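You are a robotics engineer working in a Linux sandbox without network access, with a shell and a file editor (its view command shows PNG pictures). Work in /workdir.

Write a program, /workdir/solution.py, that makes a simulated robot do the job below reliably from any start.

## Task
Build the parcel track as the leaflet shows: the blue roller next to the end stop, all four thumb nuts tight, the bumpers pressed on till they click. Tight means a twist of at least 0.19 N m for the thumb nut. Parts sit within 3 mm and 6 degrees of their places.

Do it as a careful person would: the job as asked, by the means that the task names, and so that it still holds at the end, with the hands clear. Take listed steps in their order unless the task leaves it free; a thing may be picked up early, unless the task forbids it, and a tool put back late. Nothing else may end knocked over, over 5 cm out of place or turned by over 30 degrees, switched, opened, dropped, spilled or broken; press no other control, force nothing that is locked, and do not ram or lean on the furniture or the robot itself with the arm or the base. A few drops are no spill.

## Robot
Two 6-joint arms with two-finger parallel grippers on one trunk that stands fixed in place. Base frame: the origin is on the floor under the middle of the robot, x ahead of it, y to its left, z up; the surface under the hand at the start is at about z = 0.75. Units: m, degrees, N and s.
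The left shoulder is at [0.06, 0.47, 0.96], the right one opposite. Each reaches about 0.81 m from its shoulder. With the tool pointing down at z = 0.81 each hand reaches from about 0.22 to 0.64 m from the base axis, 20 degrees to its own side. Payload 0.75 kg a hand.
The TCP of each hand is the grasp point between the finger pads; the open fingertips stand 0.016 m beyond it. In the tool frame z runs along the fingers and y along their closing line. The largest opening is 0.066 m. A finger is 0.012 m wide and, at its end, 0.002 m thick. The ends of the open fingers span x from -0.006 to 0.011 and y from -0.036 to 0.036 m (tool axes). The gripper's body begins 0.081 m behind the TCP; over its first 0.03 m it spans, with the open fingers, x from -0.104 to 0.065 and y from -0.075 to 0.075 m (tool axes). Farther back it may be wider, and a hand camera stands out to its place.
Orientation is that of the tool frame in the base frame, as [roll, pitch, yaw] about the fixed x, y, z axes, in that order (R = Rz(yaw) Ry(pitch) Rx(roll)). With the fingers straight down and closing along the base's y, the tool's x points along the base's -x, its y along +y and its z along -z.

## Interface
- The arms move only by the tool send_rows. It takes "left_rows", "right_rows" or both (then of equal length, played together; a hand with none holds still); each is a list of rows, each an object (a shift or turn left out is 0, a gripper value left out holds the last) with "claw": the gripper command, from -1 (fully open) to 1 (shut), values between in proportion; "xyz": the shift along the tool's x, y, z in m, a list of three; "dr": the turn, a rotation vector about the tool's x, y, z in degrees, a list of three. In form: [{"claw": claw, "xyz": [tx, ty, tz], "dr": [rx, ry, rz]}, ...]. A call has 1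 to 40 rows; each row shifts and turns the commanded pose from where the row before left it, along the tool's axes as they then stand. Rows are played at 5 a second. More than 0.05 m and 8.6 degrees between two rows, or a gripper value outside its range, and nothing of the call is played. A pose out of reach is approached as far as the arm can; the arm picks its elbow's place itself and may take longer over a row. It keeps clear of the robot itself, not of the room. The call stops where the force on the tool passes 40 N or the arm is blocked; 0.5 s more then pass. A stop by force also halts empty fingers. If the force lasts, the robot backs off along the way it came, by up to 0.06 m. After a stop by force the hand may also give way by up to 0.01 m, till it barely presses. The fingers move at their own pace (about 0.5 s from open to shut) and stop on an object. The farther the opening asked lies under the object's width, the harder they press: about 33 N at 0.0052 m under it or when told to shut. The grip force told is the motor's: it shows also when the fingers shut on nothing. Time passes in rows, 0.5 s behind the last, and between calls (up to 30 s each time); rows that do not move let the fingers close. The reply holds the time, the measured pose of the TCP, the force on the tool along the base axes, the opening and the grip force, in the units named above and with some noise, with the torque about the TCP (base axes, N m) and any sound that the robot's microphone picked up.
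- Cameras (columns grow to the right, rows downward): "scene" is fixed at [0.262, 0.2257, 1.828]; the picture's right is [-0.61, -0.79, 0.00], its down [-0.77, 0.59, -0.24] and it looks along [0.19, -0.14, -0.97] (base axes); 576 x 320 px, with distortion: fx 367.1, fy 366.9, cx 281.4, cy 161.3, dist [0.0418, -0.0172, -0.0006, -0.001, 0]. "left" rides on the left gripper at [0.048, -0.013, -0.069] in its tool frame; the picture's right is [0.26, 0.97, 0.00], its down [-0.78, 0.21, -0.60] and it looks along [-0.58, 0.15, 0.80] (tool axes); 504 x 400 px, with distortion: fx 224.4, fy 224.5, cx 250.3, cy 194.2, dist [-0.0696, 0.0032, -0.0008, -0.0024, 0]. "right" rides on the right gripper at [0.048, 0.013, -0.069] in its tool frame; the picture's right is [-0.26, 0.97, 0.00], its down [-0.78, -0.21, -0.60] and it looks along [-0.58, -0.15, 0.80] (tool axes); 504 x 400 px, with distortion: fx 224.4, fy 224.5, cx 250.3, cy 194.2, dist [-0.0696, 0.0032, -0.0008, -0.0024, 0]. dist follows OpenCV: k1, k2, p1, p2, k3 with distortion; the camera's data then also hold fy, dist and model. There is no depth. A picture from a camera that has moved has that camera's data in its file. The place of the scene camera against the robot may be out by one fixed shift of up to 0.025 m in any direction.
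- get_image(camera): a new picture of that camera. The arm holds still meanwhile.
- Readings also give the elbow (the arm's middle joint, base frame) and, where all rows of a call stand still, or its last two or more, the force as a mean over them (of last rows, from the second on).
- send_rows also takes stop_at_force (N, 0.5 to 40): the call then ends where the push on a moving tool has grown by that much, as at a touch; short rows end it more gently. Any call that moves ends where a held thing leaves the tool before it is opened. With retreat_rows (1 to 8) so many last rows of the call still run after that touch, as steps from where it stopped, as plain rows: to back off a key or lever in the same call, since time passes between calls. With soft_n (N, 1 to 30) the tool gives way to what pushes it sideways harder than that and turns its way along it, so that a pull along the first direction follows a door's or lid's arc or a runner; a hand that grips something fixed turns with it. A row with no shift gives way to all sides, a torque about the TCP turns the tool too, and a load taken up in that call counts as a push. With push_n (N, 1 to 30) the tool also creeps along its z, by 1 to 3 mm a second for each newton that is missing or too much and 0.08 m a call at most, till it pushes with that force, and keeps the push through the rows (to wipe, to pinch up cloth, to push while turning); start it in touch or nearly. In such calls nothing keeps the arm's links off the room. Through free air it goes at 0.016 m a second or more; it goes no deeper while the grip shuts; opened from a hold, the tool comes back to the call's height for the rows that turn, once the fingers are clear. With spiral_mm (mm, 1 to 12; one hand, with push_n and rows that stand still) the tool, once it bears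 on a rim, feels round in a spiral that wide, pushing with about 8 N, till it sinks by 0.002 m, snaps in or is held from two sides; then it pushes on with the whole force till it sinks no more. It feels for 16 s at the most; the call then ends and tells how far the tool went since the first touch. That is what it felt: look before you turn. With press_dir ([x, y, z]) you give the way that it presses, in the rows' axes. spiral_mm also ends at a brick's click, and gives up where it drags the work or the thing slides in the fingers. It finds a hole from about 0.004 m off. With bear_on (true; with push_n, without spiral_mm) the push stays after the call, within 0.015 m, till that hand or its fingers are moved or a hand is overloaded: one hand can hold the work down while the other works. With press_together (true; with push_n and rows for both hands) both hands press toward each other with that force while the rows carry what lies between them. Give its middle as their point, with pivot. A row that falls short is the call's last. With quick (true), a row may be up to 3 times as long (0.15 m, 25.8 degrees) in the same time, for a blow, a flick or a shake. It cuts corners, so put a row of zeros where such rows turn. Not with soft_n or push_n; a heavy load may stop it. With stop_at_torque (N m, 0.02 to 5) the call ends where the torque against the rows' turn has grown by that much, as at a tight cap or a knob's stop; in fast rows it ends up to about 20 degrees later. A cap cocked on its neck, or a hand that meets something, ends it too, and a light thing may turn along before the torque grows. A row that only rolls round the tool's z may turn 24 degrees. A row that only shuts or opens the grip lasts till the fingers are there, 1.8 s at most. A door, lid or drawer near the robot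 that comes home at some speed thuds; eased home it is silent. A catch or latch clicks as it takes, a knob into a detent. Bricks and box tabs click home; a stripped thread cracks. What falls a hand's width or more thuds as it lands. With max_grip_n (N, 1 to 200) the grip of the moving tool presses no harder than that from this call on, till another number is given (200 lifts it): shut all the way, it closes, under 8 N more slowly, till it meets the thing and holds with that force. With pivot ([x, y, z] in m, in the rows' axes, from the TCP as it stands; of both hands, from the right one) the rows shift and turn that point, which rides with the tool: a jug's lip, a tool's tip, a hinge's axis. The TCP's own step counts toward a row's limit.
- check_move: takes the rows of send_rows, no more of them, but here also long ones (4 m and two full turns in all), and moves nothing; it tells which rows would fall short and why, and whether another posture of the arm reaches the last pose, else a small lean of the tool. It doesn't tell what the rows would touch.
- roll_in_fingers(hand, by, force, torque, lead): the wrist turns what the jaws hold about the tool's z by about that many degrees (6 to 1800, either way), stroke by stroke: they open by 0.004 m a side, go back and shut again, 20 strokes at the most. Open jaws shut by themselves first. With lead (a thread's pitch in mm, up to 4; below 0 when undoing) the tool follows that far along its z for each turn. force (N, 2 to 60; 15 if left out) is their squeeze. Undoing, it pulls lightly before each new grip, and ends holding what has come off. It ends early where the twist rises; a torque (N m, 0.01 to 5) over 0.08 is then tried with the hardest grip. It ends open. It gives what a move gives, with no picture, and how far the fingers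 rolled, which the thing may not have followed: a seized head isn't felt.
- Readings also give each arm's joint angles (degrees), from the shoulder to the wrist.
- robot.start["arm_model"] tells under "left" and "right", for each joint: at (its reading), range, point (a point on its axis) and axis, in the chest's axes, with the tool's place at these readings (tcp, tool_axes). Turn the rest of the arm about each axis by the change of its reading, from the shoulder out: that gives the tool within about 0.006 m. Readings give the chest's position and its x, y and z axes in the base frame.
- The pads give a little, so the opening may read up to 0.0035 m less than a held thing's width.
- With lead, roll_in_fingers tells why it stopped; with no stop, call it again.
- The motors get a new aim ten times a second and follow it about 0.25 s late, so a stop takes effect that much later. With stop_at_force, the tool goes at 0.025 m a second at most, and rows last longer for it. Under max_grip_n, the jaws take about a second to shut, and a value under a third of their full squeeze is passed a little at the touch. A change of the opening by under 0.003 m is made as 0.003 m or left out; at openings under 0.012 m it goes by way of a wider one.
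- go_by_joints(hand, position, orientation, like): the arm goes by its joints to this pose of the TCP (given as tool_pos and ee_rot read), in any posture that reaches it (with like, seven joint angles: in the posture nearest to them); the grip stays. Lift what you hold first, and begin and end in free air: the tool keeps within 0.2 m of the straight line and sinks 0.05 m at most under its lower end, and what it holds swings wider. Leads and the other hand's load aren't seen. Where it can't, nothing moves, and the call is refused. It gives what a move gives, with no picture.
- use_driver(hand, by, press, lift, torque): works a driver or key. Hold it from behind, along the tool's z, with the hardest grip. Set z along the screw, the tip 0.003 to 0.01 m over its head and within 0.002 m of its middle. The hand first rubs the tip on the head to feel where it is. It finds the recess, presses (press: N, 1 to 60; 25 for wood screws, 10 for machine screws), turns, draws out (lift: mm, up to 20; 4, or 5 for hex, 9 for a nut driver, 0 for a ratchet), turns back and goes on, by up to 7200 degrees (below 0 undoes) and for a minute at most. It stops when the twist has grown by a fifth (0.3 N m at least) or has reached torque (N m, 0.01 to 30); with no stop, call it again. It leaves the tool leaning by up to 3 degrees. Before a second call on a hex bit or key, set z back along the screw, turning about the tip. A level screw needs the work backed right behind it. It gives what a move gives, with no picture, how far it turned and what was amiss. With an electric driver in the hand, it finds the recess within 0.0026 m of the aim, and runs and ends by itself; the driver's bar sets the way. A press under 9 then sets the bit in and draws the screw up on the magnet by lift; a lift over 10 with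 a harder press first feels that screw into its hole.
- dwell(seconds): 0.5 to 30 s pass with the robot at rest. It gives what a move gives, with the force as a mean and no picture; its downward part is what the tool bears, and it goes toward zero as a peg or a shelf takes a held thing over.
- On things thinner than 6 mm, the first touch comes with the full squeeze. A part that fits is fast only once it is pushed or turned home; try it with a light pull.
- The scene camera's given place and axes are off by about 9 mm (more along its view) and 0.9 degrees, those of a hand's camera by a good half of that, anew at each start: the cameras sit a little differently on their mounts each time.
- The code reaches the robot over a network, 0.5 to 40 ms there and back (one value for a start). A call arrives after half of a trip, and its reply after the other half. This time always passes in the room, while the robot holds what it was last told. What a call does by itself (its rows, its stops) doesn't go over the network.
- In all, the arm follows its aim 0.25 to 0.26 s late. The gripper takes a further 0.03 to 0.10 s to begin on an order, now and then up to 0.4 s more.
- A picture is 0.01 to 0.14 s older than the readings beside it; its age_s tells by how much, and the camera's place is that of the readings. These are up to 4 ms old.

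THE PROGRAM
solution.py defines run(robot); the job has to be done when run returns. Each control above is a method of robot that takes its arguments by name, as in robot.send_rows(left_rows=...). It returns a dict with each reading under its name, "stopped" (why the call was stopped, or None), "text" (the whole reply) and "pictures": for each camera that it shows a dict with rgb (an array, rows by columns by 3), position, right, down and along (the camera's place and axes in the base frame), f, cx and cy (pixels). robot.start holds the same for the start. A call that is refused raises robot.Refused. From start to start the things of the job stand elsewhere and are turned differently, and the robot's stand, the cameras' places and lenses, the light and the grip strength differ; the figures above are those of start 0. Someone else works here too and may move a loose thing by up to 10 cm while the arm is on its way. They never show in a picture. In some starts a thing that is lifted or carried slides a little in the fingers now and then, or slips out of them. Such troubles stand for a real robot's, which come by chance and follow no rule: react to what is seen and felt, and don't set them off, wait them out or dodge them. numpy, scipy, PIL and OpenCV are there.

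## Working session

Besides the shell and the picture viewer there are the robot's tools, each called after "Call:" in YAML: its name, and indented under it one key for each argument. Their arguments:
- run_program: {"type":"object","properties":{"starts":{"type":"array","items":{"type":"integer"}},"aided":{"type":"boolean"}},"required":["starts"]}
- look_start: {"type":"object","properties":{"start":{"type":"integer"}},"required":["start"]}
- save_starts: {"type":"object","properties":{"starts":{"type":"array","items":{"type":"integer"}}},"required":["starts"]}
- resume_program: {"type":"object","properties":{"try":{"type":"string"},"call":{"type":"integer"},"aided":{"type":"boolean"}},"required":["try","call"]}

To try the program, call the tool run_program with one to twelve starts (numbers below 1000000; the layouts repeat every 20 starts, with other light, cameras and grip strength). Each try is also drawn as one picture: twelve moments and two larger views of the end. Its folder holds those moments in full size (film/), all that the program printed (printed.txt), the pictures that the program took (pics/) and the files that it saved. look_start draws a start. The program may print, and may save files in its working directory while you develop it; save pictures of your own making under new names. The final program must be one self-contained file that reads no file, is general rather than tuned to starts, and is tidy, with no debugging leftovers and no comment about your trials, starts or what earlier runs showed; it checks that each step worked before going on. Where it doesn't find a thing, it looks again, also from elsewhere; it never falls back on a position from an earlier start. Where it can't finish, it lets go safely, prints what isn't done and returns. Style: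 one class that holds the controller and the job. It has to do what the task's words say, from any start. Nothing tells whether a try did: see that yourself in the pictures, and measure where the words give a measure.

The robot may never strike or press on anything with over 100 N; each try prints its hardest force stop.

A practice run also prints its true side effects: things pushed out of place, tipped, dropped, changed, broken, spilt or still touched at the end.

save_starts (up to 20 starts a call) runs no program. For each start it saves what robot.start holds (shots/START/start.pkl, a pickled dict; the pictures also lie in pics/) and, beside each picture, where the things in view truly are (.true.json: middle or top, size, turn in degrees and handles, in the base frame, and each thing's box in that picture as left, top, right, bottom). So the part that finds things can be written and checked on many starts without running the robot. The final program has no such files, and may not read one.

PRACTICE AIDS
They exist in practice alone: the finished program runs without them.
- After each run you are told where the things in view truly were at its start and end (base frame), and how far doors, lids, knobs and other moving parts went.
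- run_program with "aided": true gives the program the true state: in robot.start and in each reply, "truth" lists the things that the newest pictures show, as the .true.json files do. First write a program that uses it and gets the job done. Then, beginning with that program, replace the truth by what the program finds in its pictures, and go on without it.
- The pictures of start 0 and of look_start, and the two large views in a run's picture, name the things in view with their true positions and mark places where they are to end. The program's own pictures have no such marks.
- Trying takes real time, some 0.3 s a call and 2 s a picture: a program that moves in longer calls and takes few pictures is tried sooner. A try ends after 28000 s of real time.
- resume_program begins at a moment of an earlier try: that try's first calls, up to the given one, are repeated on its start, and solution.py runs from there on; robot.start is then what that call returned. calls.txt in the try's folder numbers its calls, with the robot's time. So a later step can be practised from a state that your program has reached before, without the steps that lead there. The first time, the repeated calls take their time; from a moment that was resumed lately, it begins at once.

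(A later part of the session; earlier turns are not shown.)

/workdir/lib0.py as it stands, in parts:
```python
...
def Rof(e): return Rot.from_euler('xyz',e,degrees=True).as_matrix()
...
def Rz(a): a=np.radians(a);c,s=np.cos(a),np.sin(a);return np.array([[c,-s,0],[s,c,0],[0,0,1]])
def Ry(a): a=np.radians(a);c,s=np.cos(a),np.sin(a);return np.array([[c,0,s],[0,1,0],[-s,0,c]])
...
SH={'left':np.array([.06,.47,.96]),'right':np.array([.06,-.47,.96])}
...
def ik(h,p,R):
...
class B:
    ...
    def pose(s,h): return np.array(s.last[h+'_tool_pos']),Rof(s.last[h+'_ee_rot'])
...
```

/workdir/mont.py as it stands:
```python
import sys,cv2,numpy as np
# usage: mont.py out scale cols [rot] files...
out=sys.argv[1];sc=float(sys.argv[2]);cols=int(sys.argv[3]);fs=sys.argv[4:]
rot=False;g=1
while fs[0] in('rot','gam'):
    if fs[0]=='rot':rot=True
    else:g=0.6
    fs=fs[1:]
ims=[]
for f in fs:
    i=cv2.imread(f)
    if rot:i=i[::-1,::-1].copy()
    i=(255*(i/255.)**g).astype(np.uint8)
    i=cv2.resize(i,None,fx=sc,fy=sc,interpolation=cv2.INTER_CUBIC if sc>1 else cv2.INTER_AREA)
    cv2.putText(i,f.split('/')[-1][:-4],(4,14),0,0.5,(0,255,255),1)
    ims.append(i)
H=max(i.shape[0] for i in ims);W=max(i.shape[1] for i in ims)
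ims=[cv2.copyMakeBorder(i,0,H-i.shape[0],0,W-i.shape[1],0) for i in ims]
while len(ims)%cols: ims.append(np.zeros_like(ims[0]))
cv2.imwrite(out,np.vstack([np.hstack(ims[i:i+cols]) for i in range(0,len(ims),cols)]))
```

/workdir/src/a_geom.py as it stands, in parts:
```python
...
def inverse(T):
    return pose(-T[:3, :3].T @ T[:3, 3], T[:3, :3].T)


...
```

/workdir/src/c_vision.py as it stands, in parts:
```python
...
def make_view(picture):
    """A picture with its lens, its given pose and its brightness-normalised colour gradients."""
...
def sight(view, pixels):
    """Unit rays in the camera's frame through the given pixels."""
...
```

```bash
cd /workdir; R=runs/005_start11; python3 mont.py v/m.png 1.1 3 rot gam $R/fing_left_-1.png $R/fing_left_0.6.png $R/fing_left_1.png $R/fing_right_0.png $R/other0.png $R/other1.png; ls -l --time-style=full-iso runs/005*/fing_left_-1.png runs/005*/log.pkl | cut -c30-
cat > t6.py <<'E'
from lib0 import *
for h in('left',):
  L=[l for l in pickle.load(open('runs/005_start11/log.pkl','rb')) if l[1]==h and l[0] in('f1','d1')]
  prev=None
  for tag,h,p,R,d in L:
    qc=ik(h,p,R);q=ik(h,np.array(d[h+'_tool_pos']),Rof(d[h+'_ee_rot']))
    if prev is not None: print(tag,'dc',np.round(qc-prev[0],2),'mv',np.round(q-prev[1],2),'e',np.round(q-qc,2))
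    prev=qc,q
  print(q)
  for s in(11,13):
    print([ (l[4][h+'_opening']) for l in pickle.load(open(f'runs/005_start{s}/log.pkl','rb')) if l[0]=='claw' and l[1]==h])
E
python3 t6.py
```

```text
20 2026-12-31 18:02:24.986475763 +0000 runs/005_start11/fing_left_-1.png
83 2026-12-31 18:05:06.029260711 +0000 runs/005_start11/log.pkl
76 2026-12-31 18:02:25.154475770 +0000 runs/005_start13/fing_left_-1.png
13 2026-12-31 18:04:59.580864759 +0000 runs/005_start13/log.pkl
f1 dc [-0.3   0.13 -2.25  0.12 -0.6   0.12] mv [-0.17 -0.   -2.29 -0.24 -0.62  0.03] e [ 0.1   0.73  0.75 -0.17  0.39  0.13]
f1 dc [-0.06  0.13  0.15  0.6  -0.12  0.12] mv [-0.08 -0.03 -0.05  0.47 -0.21  0.  ] e [ 0.08  0.56  0.55 -0.3   0.3   0.01]
f1 dc [ 0.3   0.13  0.75  1.8  -1.8   0.12] mv [-0.05  0.01  0.52  2.09 -2.05 -0.  ] e [-0.27  0.44  0.32 -0.    0.05 -0.11]
f1 dc [0.3  0.66 0.75 1.8  0.6  0.6 ] mv [0.39 0.18 0.66 1.72 0.44 0.66] e [-0.18 -0.04  0.22 -0.09 -0.11 -0.05]
f1 dc [ 0.9   0.13  2.25 -0.6   0.6   0.6 ] mv [ 0.94  0.66  1.83 -0.75  0.56  0.93] e [-0.14  0.49 -0.2  -0.23 -0.15  0.27]
f1 dc [-0.9   0.13  2.25 -0.12  0.6   0.12] mv [-0.7  -0.08  2.65  0.17  0.69 -0.33] e [ 0.06  0.27  0.2   0.06 -0.06 -0.17]
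f1 dc [-0.3   0.13 -2.25 -0.12  0.6   0.6 ] mv [-0.2   0.04 -1.68 -0.38  0.59  1.09] e [ 0.16  0.18  0.77 -0.2  -0.07  0.32]
f1 dc [-0.9   1.98 -0.75 -0.12  0.6   0.6 ] mv [-0.96  1.66 -0.43  0.12  0.34  0.05] e [ 0.1  -0.14  1.09  0.04 -0.33 -0.24]
f1 dc [ 0.06  0.66 -0.15 -0.12  0.12  0.12] mv [-0.07  0.73 -0.37  0.13  0.45 -0.09] e [-0.03 -0.07  0.87  0.29 -0.   -0.44]
f1 dc [ 0.06 -0.66 -0.15 -0.12  0.6   0.12] mv [ 0.05  0.02 -0.33 -0.25  0.78  0.2 ] e [-0.04  0.61  0.69  0.15  0.18 -0.37]
f1 dc [ 0.3  -1.98 -0.75 -1.8   1.8   0.12] mv [ 0.31 -1.46 -0.89 -2.07  1.85  0.68] e [-0.03  1.13  0.56 -0.11  0.23  0.19]
f1 dc [ 0.06 -0.66 -0.75 -0.6  -0.12 -0.6 ] mv [-0.01 -0.93 -0.67 -0.35  0.06 -0.75] e [-0.11  0.86  0.64  0.14  0.41  0.03]
f1 dc [ 0.9  -0.13 -0.15 -0.12 -0.6  -0.6 ] mv [ 0.99 -0.14 -0.14 -0.25 -0.38 -0.23] e [-0.02  0.85  0.65  0.    0.63  0.4 ]
d1 dc [0. 0. 0. 0. 0. 0.] mv [-0.02 -0.04 -0.05  0.03 -0.04 -0.04] e [-0.03  0.81  0.6   0.04  0.58  0.36]
[-10.235   -8.996  129.4309   6.1709  51.735   33.7139]
[0.066, 0.033, 0.013, 0.0, 0.0658]
[0.066, 0.033, 0.013, 0.0, 0.066]
```

View /workdir/v/m.png

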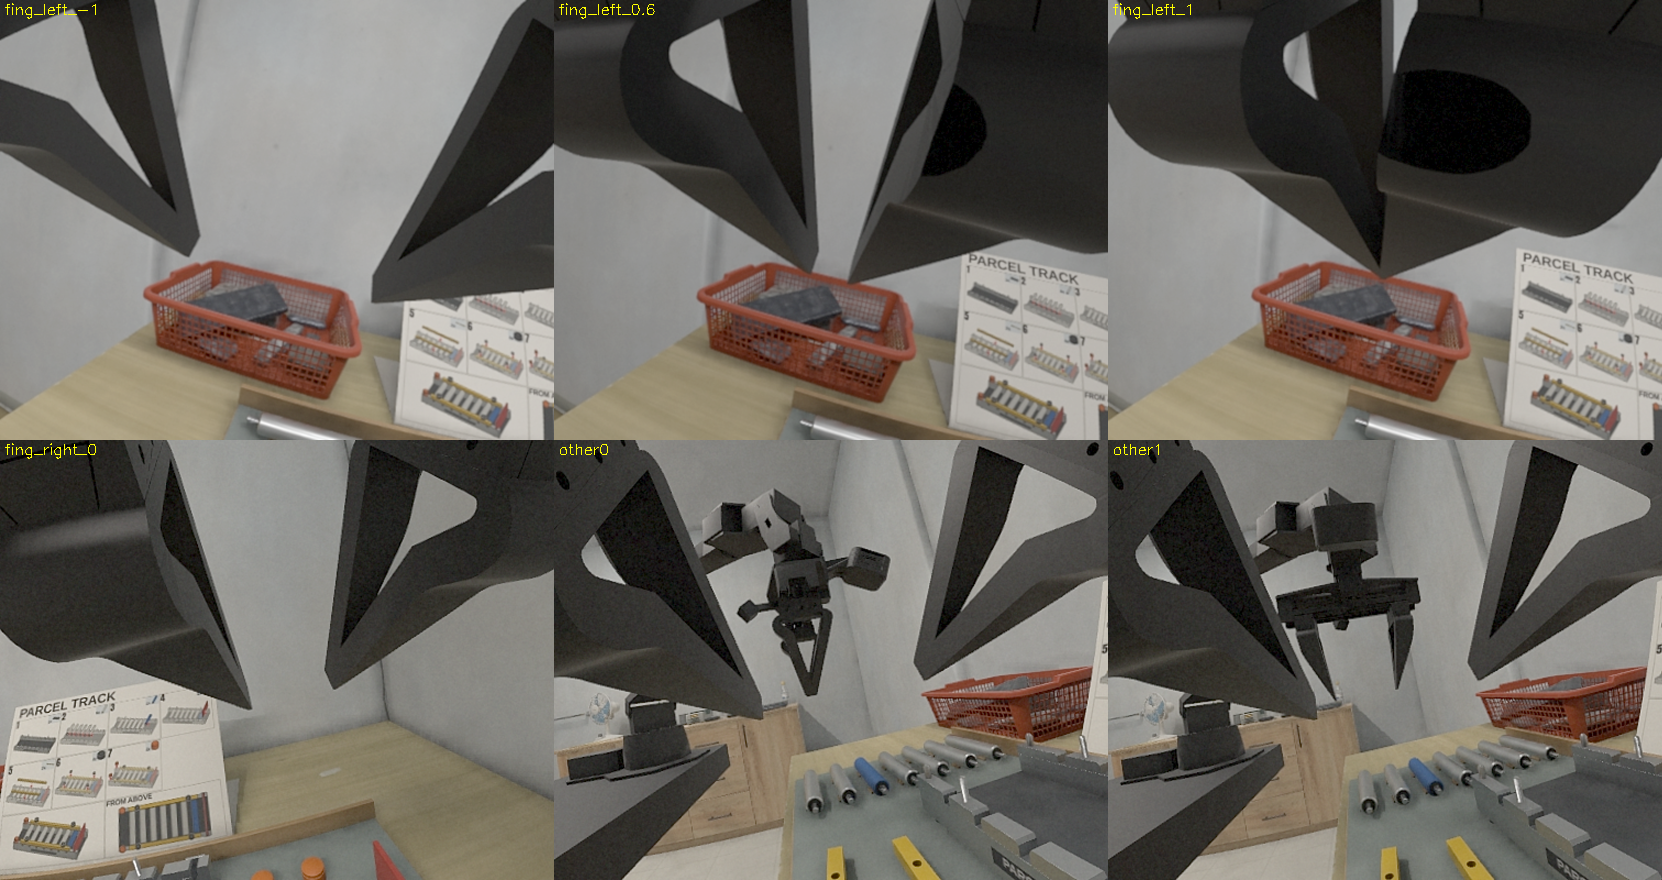

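```bash
cd /workdir; cat > t7.py <<'E'
from lib0 import *
def plot(series,W=1500,H=170):
    ims=[]
    for name,ys in series:
        im=np.full((H,W,3),255,np.uint8);lo=min(np.min(y) for y in ys);hi=max(np.max(y) for y in ys)
        for y,c in zip(ys,((255,0,0),(0,0,255),(0,150,0))):
            pts=np.c_[np.arange(len(y))*(W-10)/len(y)+5,H-5-(np.array(y)-lo)/(hi-lo+1e-9)*(H-10)].astype(np.int32)
            cv2.polylines(im,[pts],False,c,1,cv2.LINE_AA)
            for p in pts: cv2.circle(im,tuple(p),2,c,-1)
        cv2.putText(im,'%s [%.2f %.2f]'%(name,lo,hi),(5,14),0,.5,(0,0,0));im[-1]=0;ims.append(im)
    cv2.imwrite('v/m.png',np.vstack(ims))
if __name__=='__main__':
  h='right'
  L=[l for l in pickle.load(open('runs/004_start10/log.pkl','rb')) if l[1]==h and l[0].startswith('fric')]
  QC=np.array([ik(h,l[2],l[3]) for l in L]);Q=np.array([ik(h,np.array(l[4][h+'_tool_pos']),Rof(l[4][h+'_ee_rot'])) for l in L])
  plot([('j%d'%i,[QC[:,i],Q[:,i]]) for i in range(6)])
  for s in(11,13):
   for h in('left','right'):
    L=[l for l in pickle.load(open(f'runs/005_start{s}/log.pkl','rb')) if l[1]==h and l[0][:1]=='f']
    QC=np.array([ik(h,l[2],l[3]) for l in L]);Q=np.array([ik(h,np.array(l[4][h+'_tool_pos']),Rof(l[4][h+'_ee_rot'])) for l in L])
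    E=(Q-QC).reshape(12,14,6);D=np.diff(QC,axis=0,prepend=QC[:1]).reshape(12,14,6)
    print(s,h,'min',np.round(np.median(E.min(1),0),2),'max',np.round(np.median(E.max(1),0),2))
  for k in range(12): print(np.round(QC[k*14]),np.round(E[k].min(0),1),np.round(E[k].max(0),1))
E
python3 t7.py
```

```text
11 left min [-0.18 -0.01 -0.25 -0.34 -0.43 -0.43] max [0.17 1.96 1.2  0.3  0.55 0.39]
11 right min [-0.28  0.14 -0.21 -0.43 -0.52 -0.43] max [0.3  1.79 1.13 0.39 0.6  0.54]
13 left min [-0.3   0.09 -0.4  -0.37 -0.57 -0.41] max [0.22 1.81 1.31 0.3  0.6  0.4 ]
13 right min [-0.27  0.03 -0.2  -0.31 -0.48 -0.4 ] max [0.28 1.94 1.19 0.27 0.51 0.4 ]
[ 10.  38.  55.  -9.  74. -37.] [-0.2  0.2 -0.4 -0.2 -0.4 -0.5] [0.3 2.2 1.1 0.3 0.6 0.4]
[ 11. -10. 130.  -6.  49. -31.] [-0.5  0.1 -0.2 -0.3 -0.4 -0.4] [0.1 1.1 0.8 0.4 0.4 0.1]
[ 15.  46.  41. -10.  83. -31.] [-0.2 -0.2 -0.7 -0.3 -0.6 -0.3] [0.3 2.2 1.9 0.3 0.4 0.4]
[ 57.   7. 112. -29.  47.  75.] [-0.3  0.1  0.  -0.1 -0.5 -0.2] [0.4 1.6 1.2 0.2 0.4 0.4]
[ 38.  45.  39. -13.  97.  81.] [-0.1 -0.4  0.3 -0.2 -1.2 -0.4] [0.3 2.3 2.1 0.2 0.3 0.5]
[ 19.  11. 124.  98.  19. -59.] [-0.3 -0.1  0.  -1.  -0.7 -1.2] [0.4 1.6 1.2 1.5 0.2 0.9]
[  4.  40.  56.  12.  71. -35.] [-0.4  0.3 -0.2 -0.5 -0.3 -0.6] [0.2 2.4 1.  0.3 0.5 0.4]
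[ 40.   3. 117.   7.  31.   3.] [-0.7  0.  -0.3 -0.3 -0.4 -1.2] [0.2 1.6 1.2 0.8 1.1 0.2]
[  9.  51.  35.  12.  91. -18.] [-0.1 -0.  -0.4 -0.4 -0.7 -0.2] [0.3 2.6 1.4 0.2 0.5 0.6]
[ 63.  -2. 128. -67.  60. 142.] [-0.5 -0.  -0.1 -0.3 -0.5 -0.3] [0.5 1.2 1.  0.9 0.8 0.3]
[29. 42. 46. 11. 88. -2.] [-0.1  0.2 -0.1 -0.3 -0.5 -0.1] [0.2 2.3 1.2 0.2 0.5 0.2]
[ 32.  17.  99. -10.  67.   1.] [-0.2  0.2 -0.3 -0.2 -0.3 -0.4] [0.4 1.7 1.3 0.2 0.5 0.4]
```

View /workdir/v/m.png

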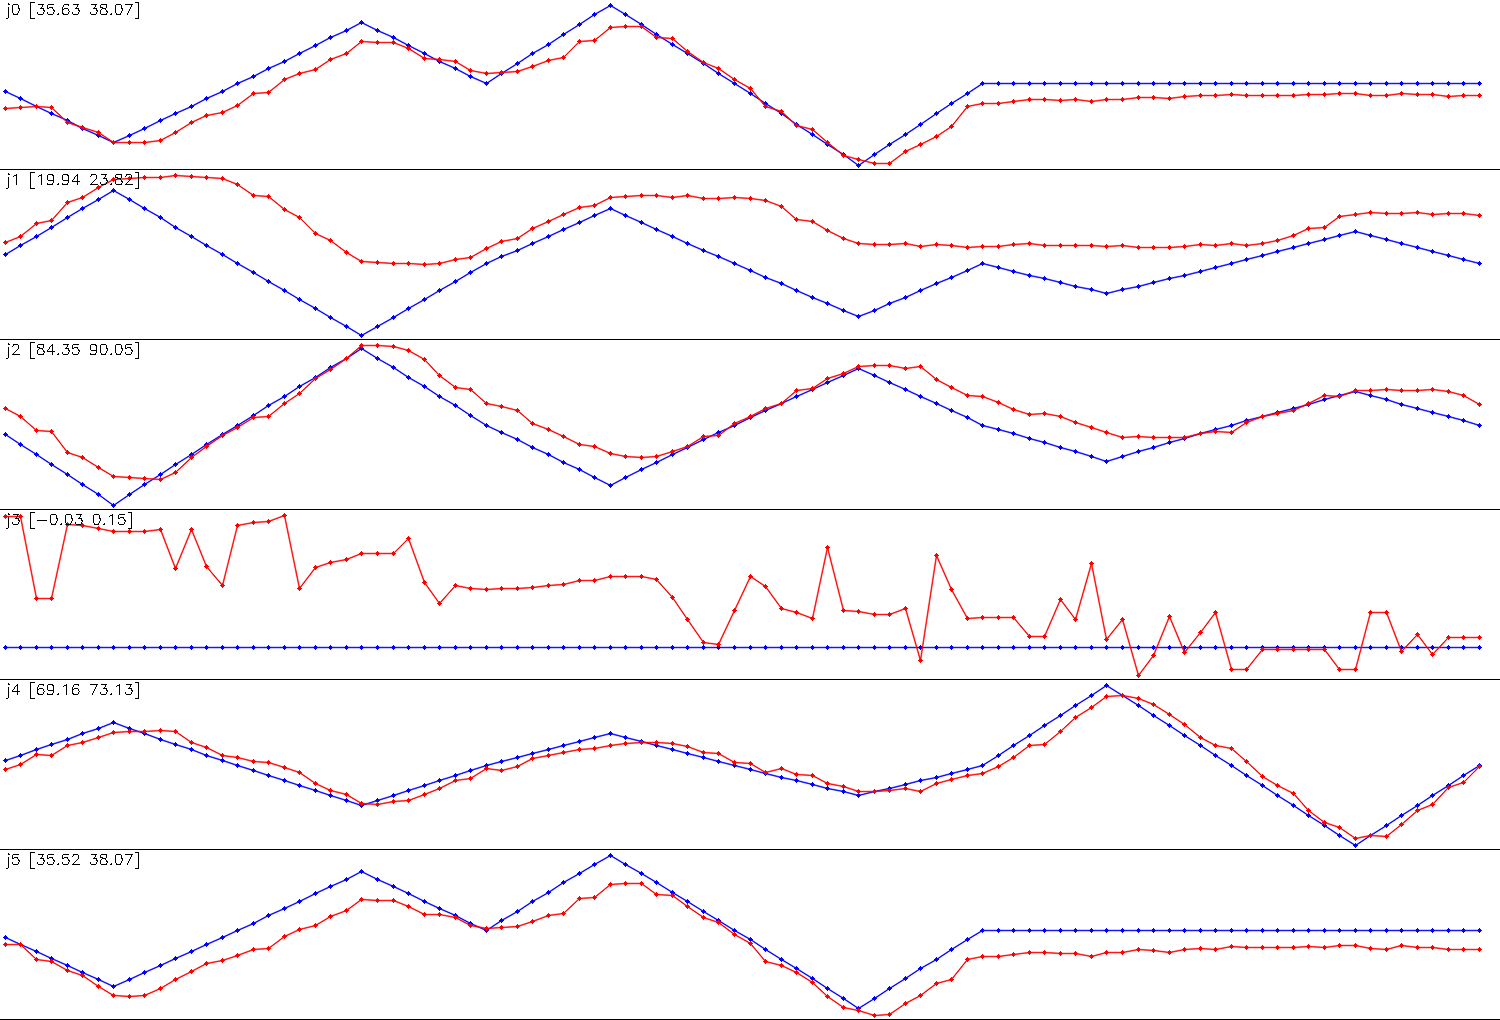

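```bash
cd /workdir; cat > t8.py <<'E'
from lib0 import *
EX,EY,EZ=np.eye(3)
def joints(h,q):
    R=Rz(q[0]);A=[EZ,R@EY,R@EY];R=R@Ry(q[1]);e=SH[h]+R@[.05955,0,.3];R=R@Ry(q[2]);A.append(R@EZ);R=R@Rz(q[3]);w=e+R@[0,0,.3];A.append(R@EY);R=R@Ry(q[4]);A.append(R@EZ)
    return np.array(A),np.array([SH[h],SH[h],e,w,w,w]),R@Rz(q[5])
for run in('004_start10','005_start11','005_start13'):
 for h in('left','right'):
  L=[l for l in pickle.load(open(f'runs/{run}/log.pkl','rb')) if l[1]==h and l[0]!='claw']
  X=[];
  for tag,_,p,R,d in L:
    qc=ik(h,p,R);pm=np.array(d[h+'_tool_pos']);q=ik(h,pm,Rof(d[h+'_ee_rot']))
    if q is None: continue
    A,P,Rt=joints(h,q);w=np.r_[d[h+'_contact_force'],d[h+'_torque']]
    tau=np.hstack([np.cross(A,pm-P),A])@w
    lev=lambda pt,i: np.cross(pt-P[i],[0,0,-1])@A[i]
    G=np.array([[lev(P[2],i)*(i<2),lev(P[3],i)*(i<3),np.cross(Rt[:,2],[0,0,-1])@A[i]*.1,np.cross(Rt[:,0],[0,0,-1])@A[i]*.1] for i in range(6)])
    X.append((q-qc,tau,G,qc))
  E=np.array([x[0] for x in X]);T=np.array([x[1] for x in X]);G=np.array([x[2] for x in X]);QC=np.array([x[3] for x in X])
  o=[]
  for i in range(6):
    M=np.c_[T[:,i],G[:,i]];c=np.linalg.solve(M.T@M+1e-4*np.eye(5),M.T@E[:,i]);o.append('%s %.2f'%(np.round(c,2),np.std(E[:,i]-M@c)))
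  print(run,h);print('   '+'\n   '.join(o)) if run!='004_start10' and h=='left' else None
  if run!='004_start10':
    D=np.diff(QC,axis=0,prepend=QC[:1]);mv=np.diff(QC+E,axis=0,prepend=QC[:1])
    for i in range(6):
      s=''
      for sg in(1,-1):
        m=(sg*D[:,i]>0.05)&(sg*mv[:,i]>0.06)&(abs(D[:,i])<0.8)
        g=G[:,i]@[0.6,1.9,1.0,-0.15] 
        M=np.c_[np.ones(len(g)),g][m];c=np.linalg.solve(M.T@M+1e-4*np.eye(2),M.T@E[m,i]);s+='  %s n%d sd%.2f'%(np.round(c,2),m.sum(),np.std(E[m,i]-M@c))
      print('     j',i,s)
E
python3 t8.py
```

```text
004_start10 left
004_start10 right
005_start11 left
   [0.05 0.   0.   0.   0.  ] 0.14
   [ 0.24 -0.23  1.84 -0.89 -1.27] 0.66
   [0.14 0.   1.86 2.58 1.2 ] 0.54
   [0.16 0.   0.   5.74 0.36] 0.24
   [-0.02  0.    0.    1.84 -0.28] 0.36
   [ 0.54  0.    0.    0.   -2.21] 0.26
     j 0   [-0.08  0.  ] n39 sd0.11  [0.08 0.  ] n27 sd0.10
     j 1   [-0.16  0.48] n35 sd0.21  [0.48 1.13] n14 sd0.45
     j 2   [-1.71  3.71] n34 sd0.38  [ 1.13 -0.77] n39 sd0.53
     j 3   [-0.08  4.87] n39 sd0.20  [0.01 2.44] n51 sd0.19
     j 4   [-0.05  0.78] n41 sd0.25  [0.05 0.31] n41 sd0.30
     j 5   [-0.04 -1.56] n43 sd0.23  [ 0.06 35.23] n43 sd0.27
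005_start11 right
     j 0   [-0.14  0.  ] n22 sd0.15  [0.13 0.  ] n36 sd0.09
     j 1   [0.01 0.47] n37 sd0.35  [1.12 0.26] n22 sd0.41
     j 2   [-3.07  6.15] n40 sd0.50  [ 0.76 -0.  ] n40 sd0.29
     j 3   [-0.11  2.54] n53 sd0.26  [0.1  5.62] n41 sd0.13
     j 4   [-0.15 -0.51] n39 sd0.25  [0.1  0.58] n39 sd0.34
     j 5   [-0.1  36.06] n37 sd0.31  [  0.03 -12.88] n45 sd0.28
005_start13 left
   [0.02 0.   0.   0.   0.  ] 0.19
   [ 0.22 -1.67  2.67  1.48  0.66] 0.61
   [ 0.19  0.    1.65 -2.6  -1.83] 0.62
   [ 0.23  0.    0.    3.46 -0.44] 0.28
   [0.02 0.   0.   3.17 1.04] 0.39
   [ 0.81  0.    0.    0.   -0.56] 0.33
     j 0   [-0.14  0.  ] n43 sd0.13  [0.07 0.  ] n23 sd0.15
     j 1   [-0.14  0.62] n34 sd0.24  [1.07 0.5 ] n18 sd0.53
     j 2   [-4.02  7.67] n35 sd0.43  [-0.61  2.91] n37 sd0.57
     j 3   [-0.07  4.1 ] n43 sd0.20  [0.02 2.07] n56 sd0.27
     j 4   [-0.14  0.49] n41 sd0.29  [0.05 4.2 ] n37 sd0.31
     j 5   [-0.03 -7.02] n45 sd0.28  [ 0.08 20.55] n36 sd0.37
005_start13 right
     j 0   [-0.2  0. ] n25 sd0.19  [0.13 0.  ] n39 sd0.14
     j 1   [0.11 0.26] n34 sd0.16  [0.96 0.6 ] n17 sd0.45
     j 2   [-1.94  4.12] n37 sd0.51  [ 1.97 -2.37] n37 sd0.31
     j 3   [0.  0.8] n52 sd0.34  [0.05 4.38] n44 sd0.16
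     j 4   [-0.26  4.49] n40 sd0.26  [0.14 2.67] n44 sd0.27
     j 5   [ 0.02 41.04] n41 sd0.25  [ -0.11 -25.33] n47 sd0.31
```

```bash
cd /workdir; cat > t9.py <<'E'
from ba import *
from lib0 import Rof
d=pickle.load(open('runs/005_start11/fing_left_-1.pkl','rb'));v=make_view(d['pictures']['left'])
def tool(d,h): return pose(d[h+'_tool_pos'],Rof(d[h+'_ee_rot']))
C=inverse(tool(d['prev'],'left'))@v['given'];print(C[:3,3])
for px,y in [((199,237),1),((191,256),1),((155,10),1),((176,211),1),((372,275),-1),((372,302),-1),((495,20),-1),((400,259),-1)]:
    u=np.array([503,399])-np.array(px)/1.1;r=C[:3,:3]@sight(v,u);print(px,(C[:3,3]+r*(y*.033-C[1,3])/r[1])*1e3)
for s in range(0,20,2):
    d=pickle.load(open(f'shots/{s}/start.pkl','rb'))
    for h in('left','right'):
        v=make_view(d['pictures'][h]);C=inverse(tool(d,h))@v['given'];print(s,h,C[:3,3],np.round(C[:3,2],2),v['focal'][0],v['rgb'].shape[:2],end=' | ')
    print(d['pictures']['scene']['position'],d['pictures']['scene']['rgb'].shape[:2])
E
python3 t9.py
```

```text
[ 0.0487 -0.0122 -0.0694]
(199, 237) [ 3.1169 33.     12.9656]
(191, 256) [11.3167 33.     14.5569]
(155, 10) [-11.8618  33.     -57.5023]
(176, 211) [ 7.7509 33.     -8.734 ]
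(372, 275) [  7.181  -33.       4.1426]
(372, 302) [ 17.0067 -33.       2.7368]
(495, 20) [ -4.6908 -33.     -61.3452]
(400, 259) [ 14.0326 -33.     -18.4634]
0 left [ 0.0468 -0.0124 -0.0687] [-0.58  0.15  0.8 ] 224.4 (400, 504) | 0 right [ 0.0477  0.0132 -0.071 ] [-0.58 -0.15  0.8 ] 224.4 (400, 504) | [0.262  0.2257 1.828 ] (320, 576)
2 left [ 0.0485 -0.0133 -0.0691] [-0.58  0.15  0.8 ] 224.4 (400, 504) | 2 right [ 0.0474  0.0123 -0.0714] [-0.58 -0.15  0.8 ] 224.4 (400, 504) | [0.2714 0.1835 1.7954] (320, 576)
4 left [ 0.048  -0.0117 -0.0691] [-0.58  0.15  0.8 ] 224.4 (400, 504) | 4 right [ 0.0483  0.0125 -0.0712] [-0.58 -0.15  0.8 ] 224.4 (400, 504) | [ 0.2262 -0.2381  1.7898] (320, 576)
6 left [ 0.0478 -0.012  -0.0691] [-0.58  0.15  0.8 ] 224.4 (400, 504) | 6 right [ 0.0479  0.0127 -0.0709] [-0.58 -0.15  0.8 ] 224.4 (400, 504) | [0.1223 0.8168 1.3791] (320, 576)
8 left [ 0.0477 -0.0117 -0.0688] [-0.58  0.15  0.8 ] 224.4 (400, 504) | 8 right [ 0.0482  0.013  -0.0711] [-0.58 -0.15  0.8 ] 224.4 (400, 504) | [0.1054 0.106  2.1603] (320, 576)
10 left [ 0.0473 -0.012  -0.0687] [-0.58  0.15  0.8 ] 224.4 (400, 504) | 10 right [ 0.0481  0.013  -0.0709] [-0.58 -0.15  0.8 ] 224.4 (400, 504) | [-0.0377 -0.49    1.5683] (320, 576)
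12 left [ 0.0477 -0.0122 -0.069 ] [-0.58  0.15  0.8 ] 224.4 (400, 504) | 12 right [ 0.048   0.0127 -0.0706] [-0.58 -0.15  0.8 ] 224.4 (400, 504) | [ 0.0587 -0.0575  2.1689] (320, 576)
14 left [ 0.047  -0.0128 -0.069 ] [-0.58  0.15  0.8 ] 224.4 (400, 504) | 14 right [ 0.0476  0.013  -0.0707] [-0.58 -0.15  0.8 ] 224.4 (400, 504) | [ 0.2569 -0.1194  1.8164] (320, 576)
16 left [ 0.0489 -0.0124 -0.0688] [-0.58  0.15  0.8 ] 224.4 (400, 504) | 16 right [ 0.0481  0.0122 -0.0711] [-0.58 -0.15  0.8 ] 224.4 (400, 504) | [ 0.0887 -0.2421  2.1118] (320, 576)
18 left [ 0.047  -0.0131 -0.0691] [-0.58  0.15  0.8 ] 224.4 (400, 504) | 18 right [ 0.0477  0.013  -0.0708] [-0.58 -0.15  0.8 ] 224.4 (400, 504) | [ 0.1975 -0.0233  1.833 ] (320, 576)
```

```bash
cd /workdir && ls -la && ls src runs v && cat lib0.py && cat mk.sh
```

```text
total 116
drwxr-xr-x  8 agent agent 4096 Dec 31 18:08 .
drwxr-xr-x 22 root  root  4096 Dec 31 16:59 ..
-rw-r--r--  1 agent agent 2527 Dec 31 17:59 ba.py
-rw-r--r--  1 agent agent  741 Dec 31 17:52 crop.py
-rw-r--r--  1 agent agent 3966 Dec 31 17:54 dev.py
-rw-r--r--  1 agent agent  925 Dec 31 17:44 e1.py
-rw-r--r--  1 agent agent 1465 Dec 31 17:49 e2.py
-rw-r--r--  1 agent agent 2053 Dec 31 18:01 e3.py
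-rw-r--r--  1 agent agent 1315 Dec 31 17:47 geo.py
-rw-r--r--  1 agent agent 3873 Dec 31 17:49 lib0.py
-rwxr-xr-x  1 agent agent   41 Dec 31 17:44 mk.sh
-rw-r--r--  1 agent agent  823 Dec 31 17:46 mont.py
drwxr-xr-x  2 agent agent 4096 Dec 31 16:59 pics
drwxr-xr-x  7 agent agent 4096 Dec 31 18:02 runs
drwxr-xr-x 22 agent agent 4096 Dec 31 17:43 shots
-rw-r--r--  1 agent agent 5926 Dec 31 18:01 solution.py
drwxr-xr-x  2 agent agent 4096 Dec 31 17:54 src
drwxr-xr-x  3 agent agent 4096 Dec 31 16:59 start0
-rw-r--r--  1 agent agent 1187 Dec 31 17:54 t1.py
-rw-r--r--  1 agent agent 2161 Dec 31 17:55 t2.py
-rw-r--r--  1 agent agent 2244 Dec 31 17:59 t3.py
-rw-r--r--  1 agent agent  559 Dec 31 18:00 t4.py
-rw-r--r--  1 agent agent 1974 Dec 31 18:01 t5.py
-rw-r--r--  1 agent agent  529 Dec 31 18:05 t6.py
-rw-r--r--  1 agent agent 1499 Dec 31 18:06 t7.py
-rw-r--r--  1 agent agent 1752 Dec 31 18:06 t8.py
-rw-r--r--  1 agent agent  846 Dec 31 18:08 t9.py
drwxr-xr-x  2 agent agent 4096 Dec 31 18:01 v
runs:
002_start1
003_start16
004_start10
005_start11
005_start13

src:
a_geom.py
c_vision.py

v:
D.pkl
all0.png
all1.png
m.png
m2.png
res.pkl
res2.pkl
res3.pkl
s0_left.png
s0_right.png
s0_scene.png
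s10_left.png
s10_right.png
s10_scene.png
s11_left.png
s11_right.png
s11_scene.png
s12_left.png
s12_right.png
s12_scene.png
s13_left.png
s13_right.png
s13_scene.png
s14_left.png
s14_right.png
s14_scene.png
s15_left.png
s15_right.png
s15_scene.png
s16_left.png
s16_right.png
s16_scene.png
s17_left.png
s17_right.png
s17_scene.png
s18_left.png
s18_right.png
s18_scene.png
s19_left.png
s19_right.png
s19_scene.png
s1_left.png
s1_right.png
s1_scene.png
s2_left.png
s2_right.png
s2_scene.png
s3_left.png
s3_right.png
s3_scene.png
s4_left.png
s4_right.png
s4_scene.png
s5_left.png
s5_right.png
s5_scene.png
s6_left.png
s6_right.png
s6_scene.png
s7_left.png
s7_right.png
s7_scene.png
s8_left.png
s8_right.png
s8_scene.png
s9_left.png
s9_right.png
s9_scene.png
import numpy as np, cv2, pickle, time
from scipy.spatial.transform import Rotation as Rot
np.set_printoptions(precision=4,suppress=True,linewidth=170)
def Rof(e): return Rot.from_euler('xyz',e,degrees=True).as_matrix()
def eul(R): return Rot.from_matrix(R).as_euler('xyz',degrees=True)
DOWN=np.diag([-1.,1,-1])
def Rz(a): a=np.radians(a);c,s=np.cos(a),np.sin(a);return np.array([[c,-s,0],[s,c,0],[0,0,1]])
def Ry(a): a=np.radians(a);c,s=np.cos(a),np.sin(a);return np.array([[c,0,s],[0,1,0],[-s,0,c]])
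def Rx(a): a=np.radians(a);c,s=np.cos(a),np.sin(a);return np.array([[1,0,0],[0,c,-s],[0,s,c]])
SH={'left':np.array([.06,.47,.96]),'right':np.array([.06,-.47,.96])}
SG={'left':np.array([-1,1,1,-1,1,-1.]),'right':np.ones(6)}
LT=0.1998
def fk(h,q):
    R=Rz(q[0])@Ry(q[1]);p=SH[h]+R@[.05955,0,.3]
    R=R@Ry(q[2])@Rz(q[3]);p=p+R@[0,0,.3]
    R=R@Ry(q[4])@Rz(q[5]);return p+R@[0,0,LT],R
def ik(h,p,R):
    w=np.asarray(p)-LT*R[:,2]-SH[h];a=np.hypot(.05955,.3);off=np.degrees(np.arctan2(.05955,.3))
    d=np.linalg.norm(w);c=(d*d-a*a-.09)/(.6*a)
    if c>1: return None
    g=np.arccos(c);q1=np.degrees(np.arctan2(w[1],w[0]))
    q2=np.degrees(np.arctan2(np.hypot(w[0],w[1]),w[2])-np.arctan2(.3*np.sin(g),a+.3*np.cos(g)))-off
    q3=np.degrees(g)+off
    M=(Rz(q1)@Ry(q2+q3)).T@R
    return np.array([q1,q2,q3,*np.degrees([np.arctan2(M[1,2],M[0,2]),np.arccos(np.clip(M[2,2],-1,1)),np.arctan2(M[2,1],-M[2,0])])])
def reach(h,p,R): return np.linalg.norm(np.asarray(p)-LT*R[:,2]-SH[h])
def qof(d,h): return np.array(d[h+'_joint angles'])[[0,1,3,4,5,6]]*SG[h]
class B:
    def __init__(s,robot):
        s.r=robot; s.last=robot.start; s.n=0; s.log=[]; s.quiet=False
        s.cmd={h:(np.array(robot.start[h+'_tool_pos']),Rof(robot.start[h+'_ee_rot'])) for h in('left','right')}
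    def pose(s,h): return np.array(s.last[h+'_tool_pos']),Rof(s.last[h+'_ee_rot'])
    def rows(s,h,p,R,step=0.03,ang=7,claw=None):
        p0,R0=s.cmd[h]; p=np.array(p,float)
        rv=Rot.from_matrix(R0.T@R).as_rotvec()
        n=int(max(1,np.ceil(np.linalg.norm(p-p0)/step-1e-6),np.ceil(np.degrees(np.linalg.norm(rv))/ang)))
        out=[];Rc=R0
        for i in range(n):
            row={'xyz':(Rc.T@(p-p0)/n).tolist(),'dr':np.degrees(rv/n).tolist()}
            if claw is not None: row['claw']=claw
            out.append(row); Rc=Rc@Rot.from_rotvec(rv/n).as_matrix()
        return out
    def move(s,h,p,R=None,step=0.03,ang=7,claw=None,tag='',**kw):
        if R is None: R=s.cmd[h][1]
        if reach(h,p,R)>0.603: print('UNREACHABLE',h,p,reach(h,p,R)); return None
        rows=s.rows(h,p,R,step,ang,claw)
        for i in range(0,len(rows),40):
            s.last=s.r.send_rows(**{h+'_rows':rows[i:i+40]},**kw)
        s.cmd[h]=(np.array(p,float),R)
        s.rep(h,tag)
        return s.last
    def gbj(s,h,p,R,tag=''):
        s.last=s.r.go_by_joints(hand=h,position=list(map(float,p)),orientation=eul(R).tolist())
        s.cmd[h]=(np.array(p,float),R); s.rep(h,tag)
    def claw(s,h,c,n=3,**kw):
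        s.last=s.r.send_rows(**{h+'_rows':[{'claw':c}]+[{}]*(n-1)},**kw); s.rep(h,'claw')
    def rep(s,h,tag=''):
        q,Rm=s.pose(h);p,R=s.cmd[h]
        s.log.append((tag,h,p,R,{k:v for k,v in s.last.items() if k!='pictures'}))
        qc=ik(h,p,R)
        if not s.quiet: print(tag,h[0],'t',s.last['clock'],'cmd',np.round(p,4),'e',np.round((q-p)*1e3,1),'dq',None if qc is None else np.round(qof(s.last,h)-qc,1),'F',s.last[h+'_contact_force'],'op',s.last[h+'_opening'],s.last['stopped'] or '')
    def pic(s,cam,name=None):
        if name is None: name='p%03d_%s'%(s.n,cam); s.n+=1
        d=s.r.get_image(camera=cam); 
        d['prev']={k:v for k,v in s.last.items() if k!='pictures'}
        pickle.dump(d,open(f'{name}.pkl','wb'))
        cv2.imwrite(f'{name}.png',d['pictures'][cam]['rgb'][:,:,::-1])
        return d
    def save(s): pickle.dump(s.log,open('log.pkl','wb'))
#!/bin/bash
cat lib0.py $1 > solution.py
```

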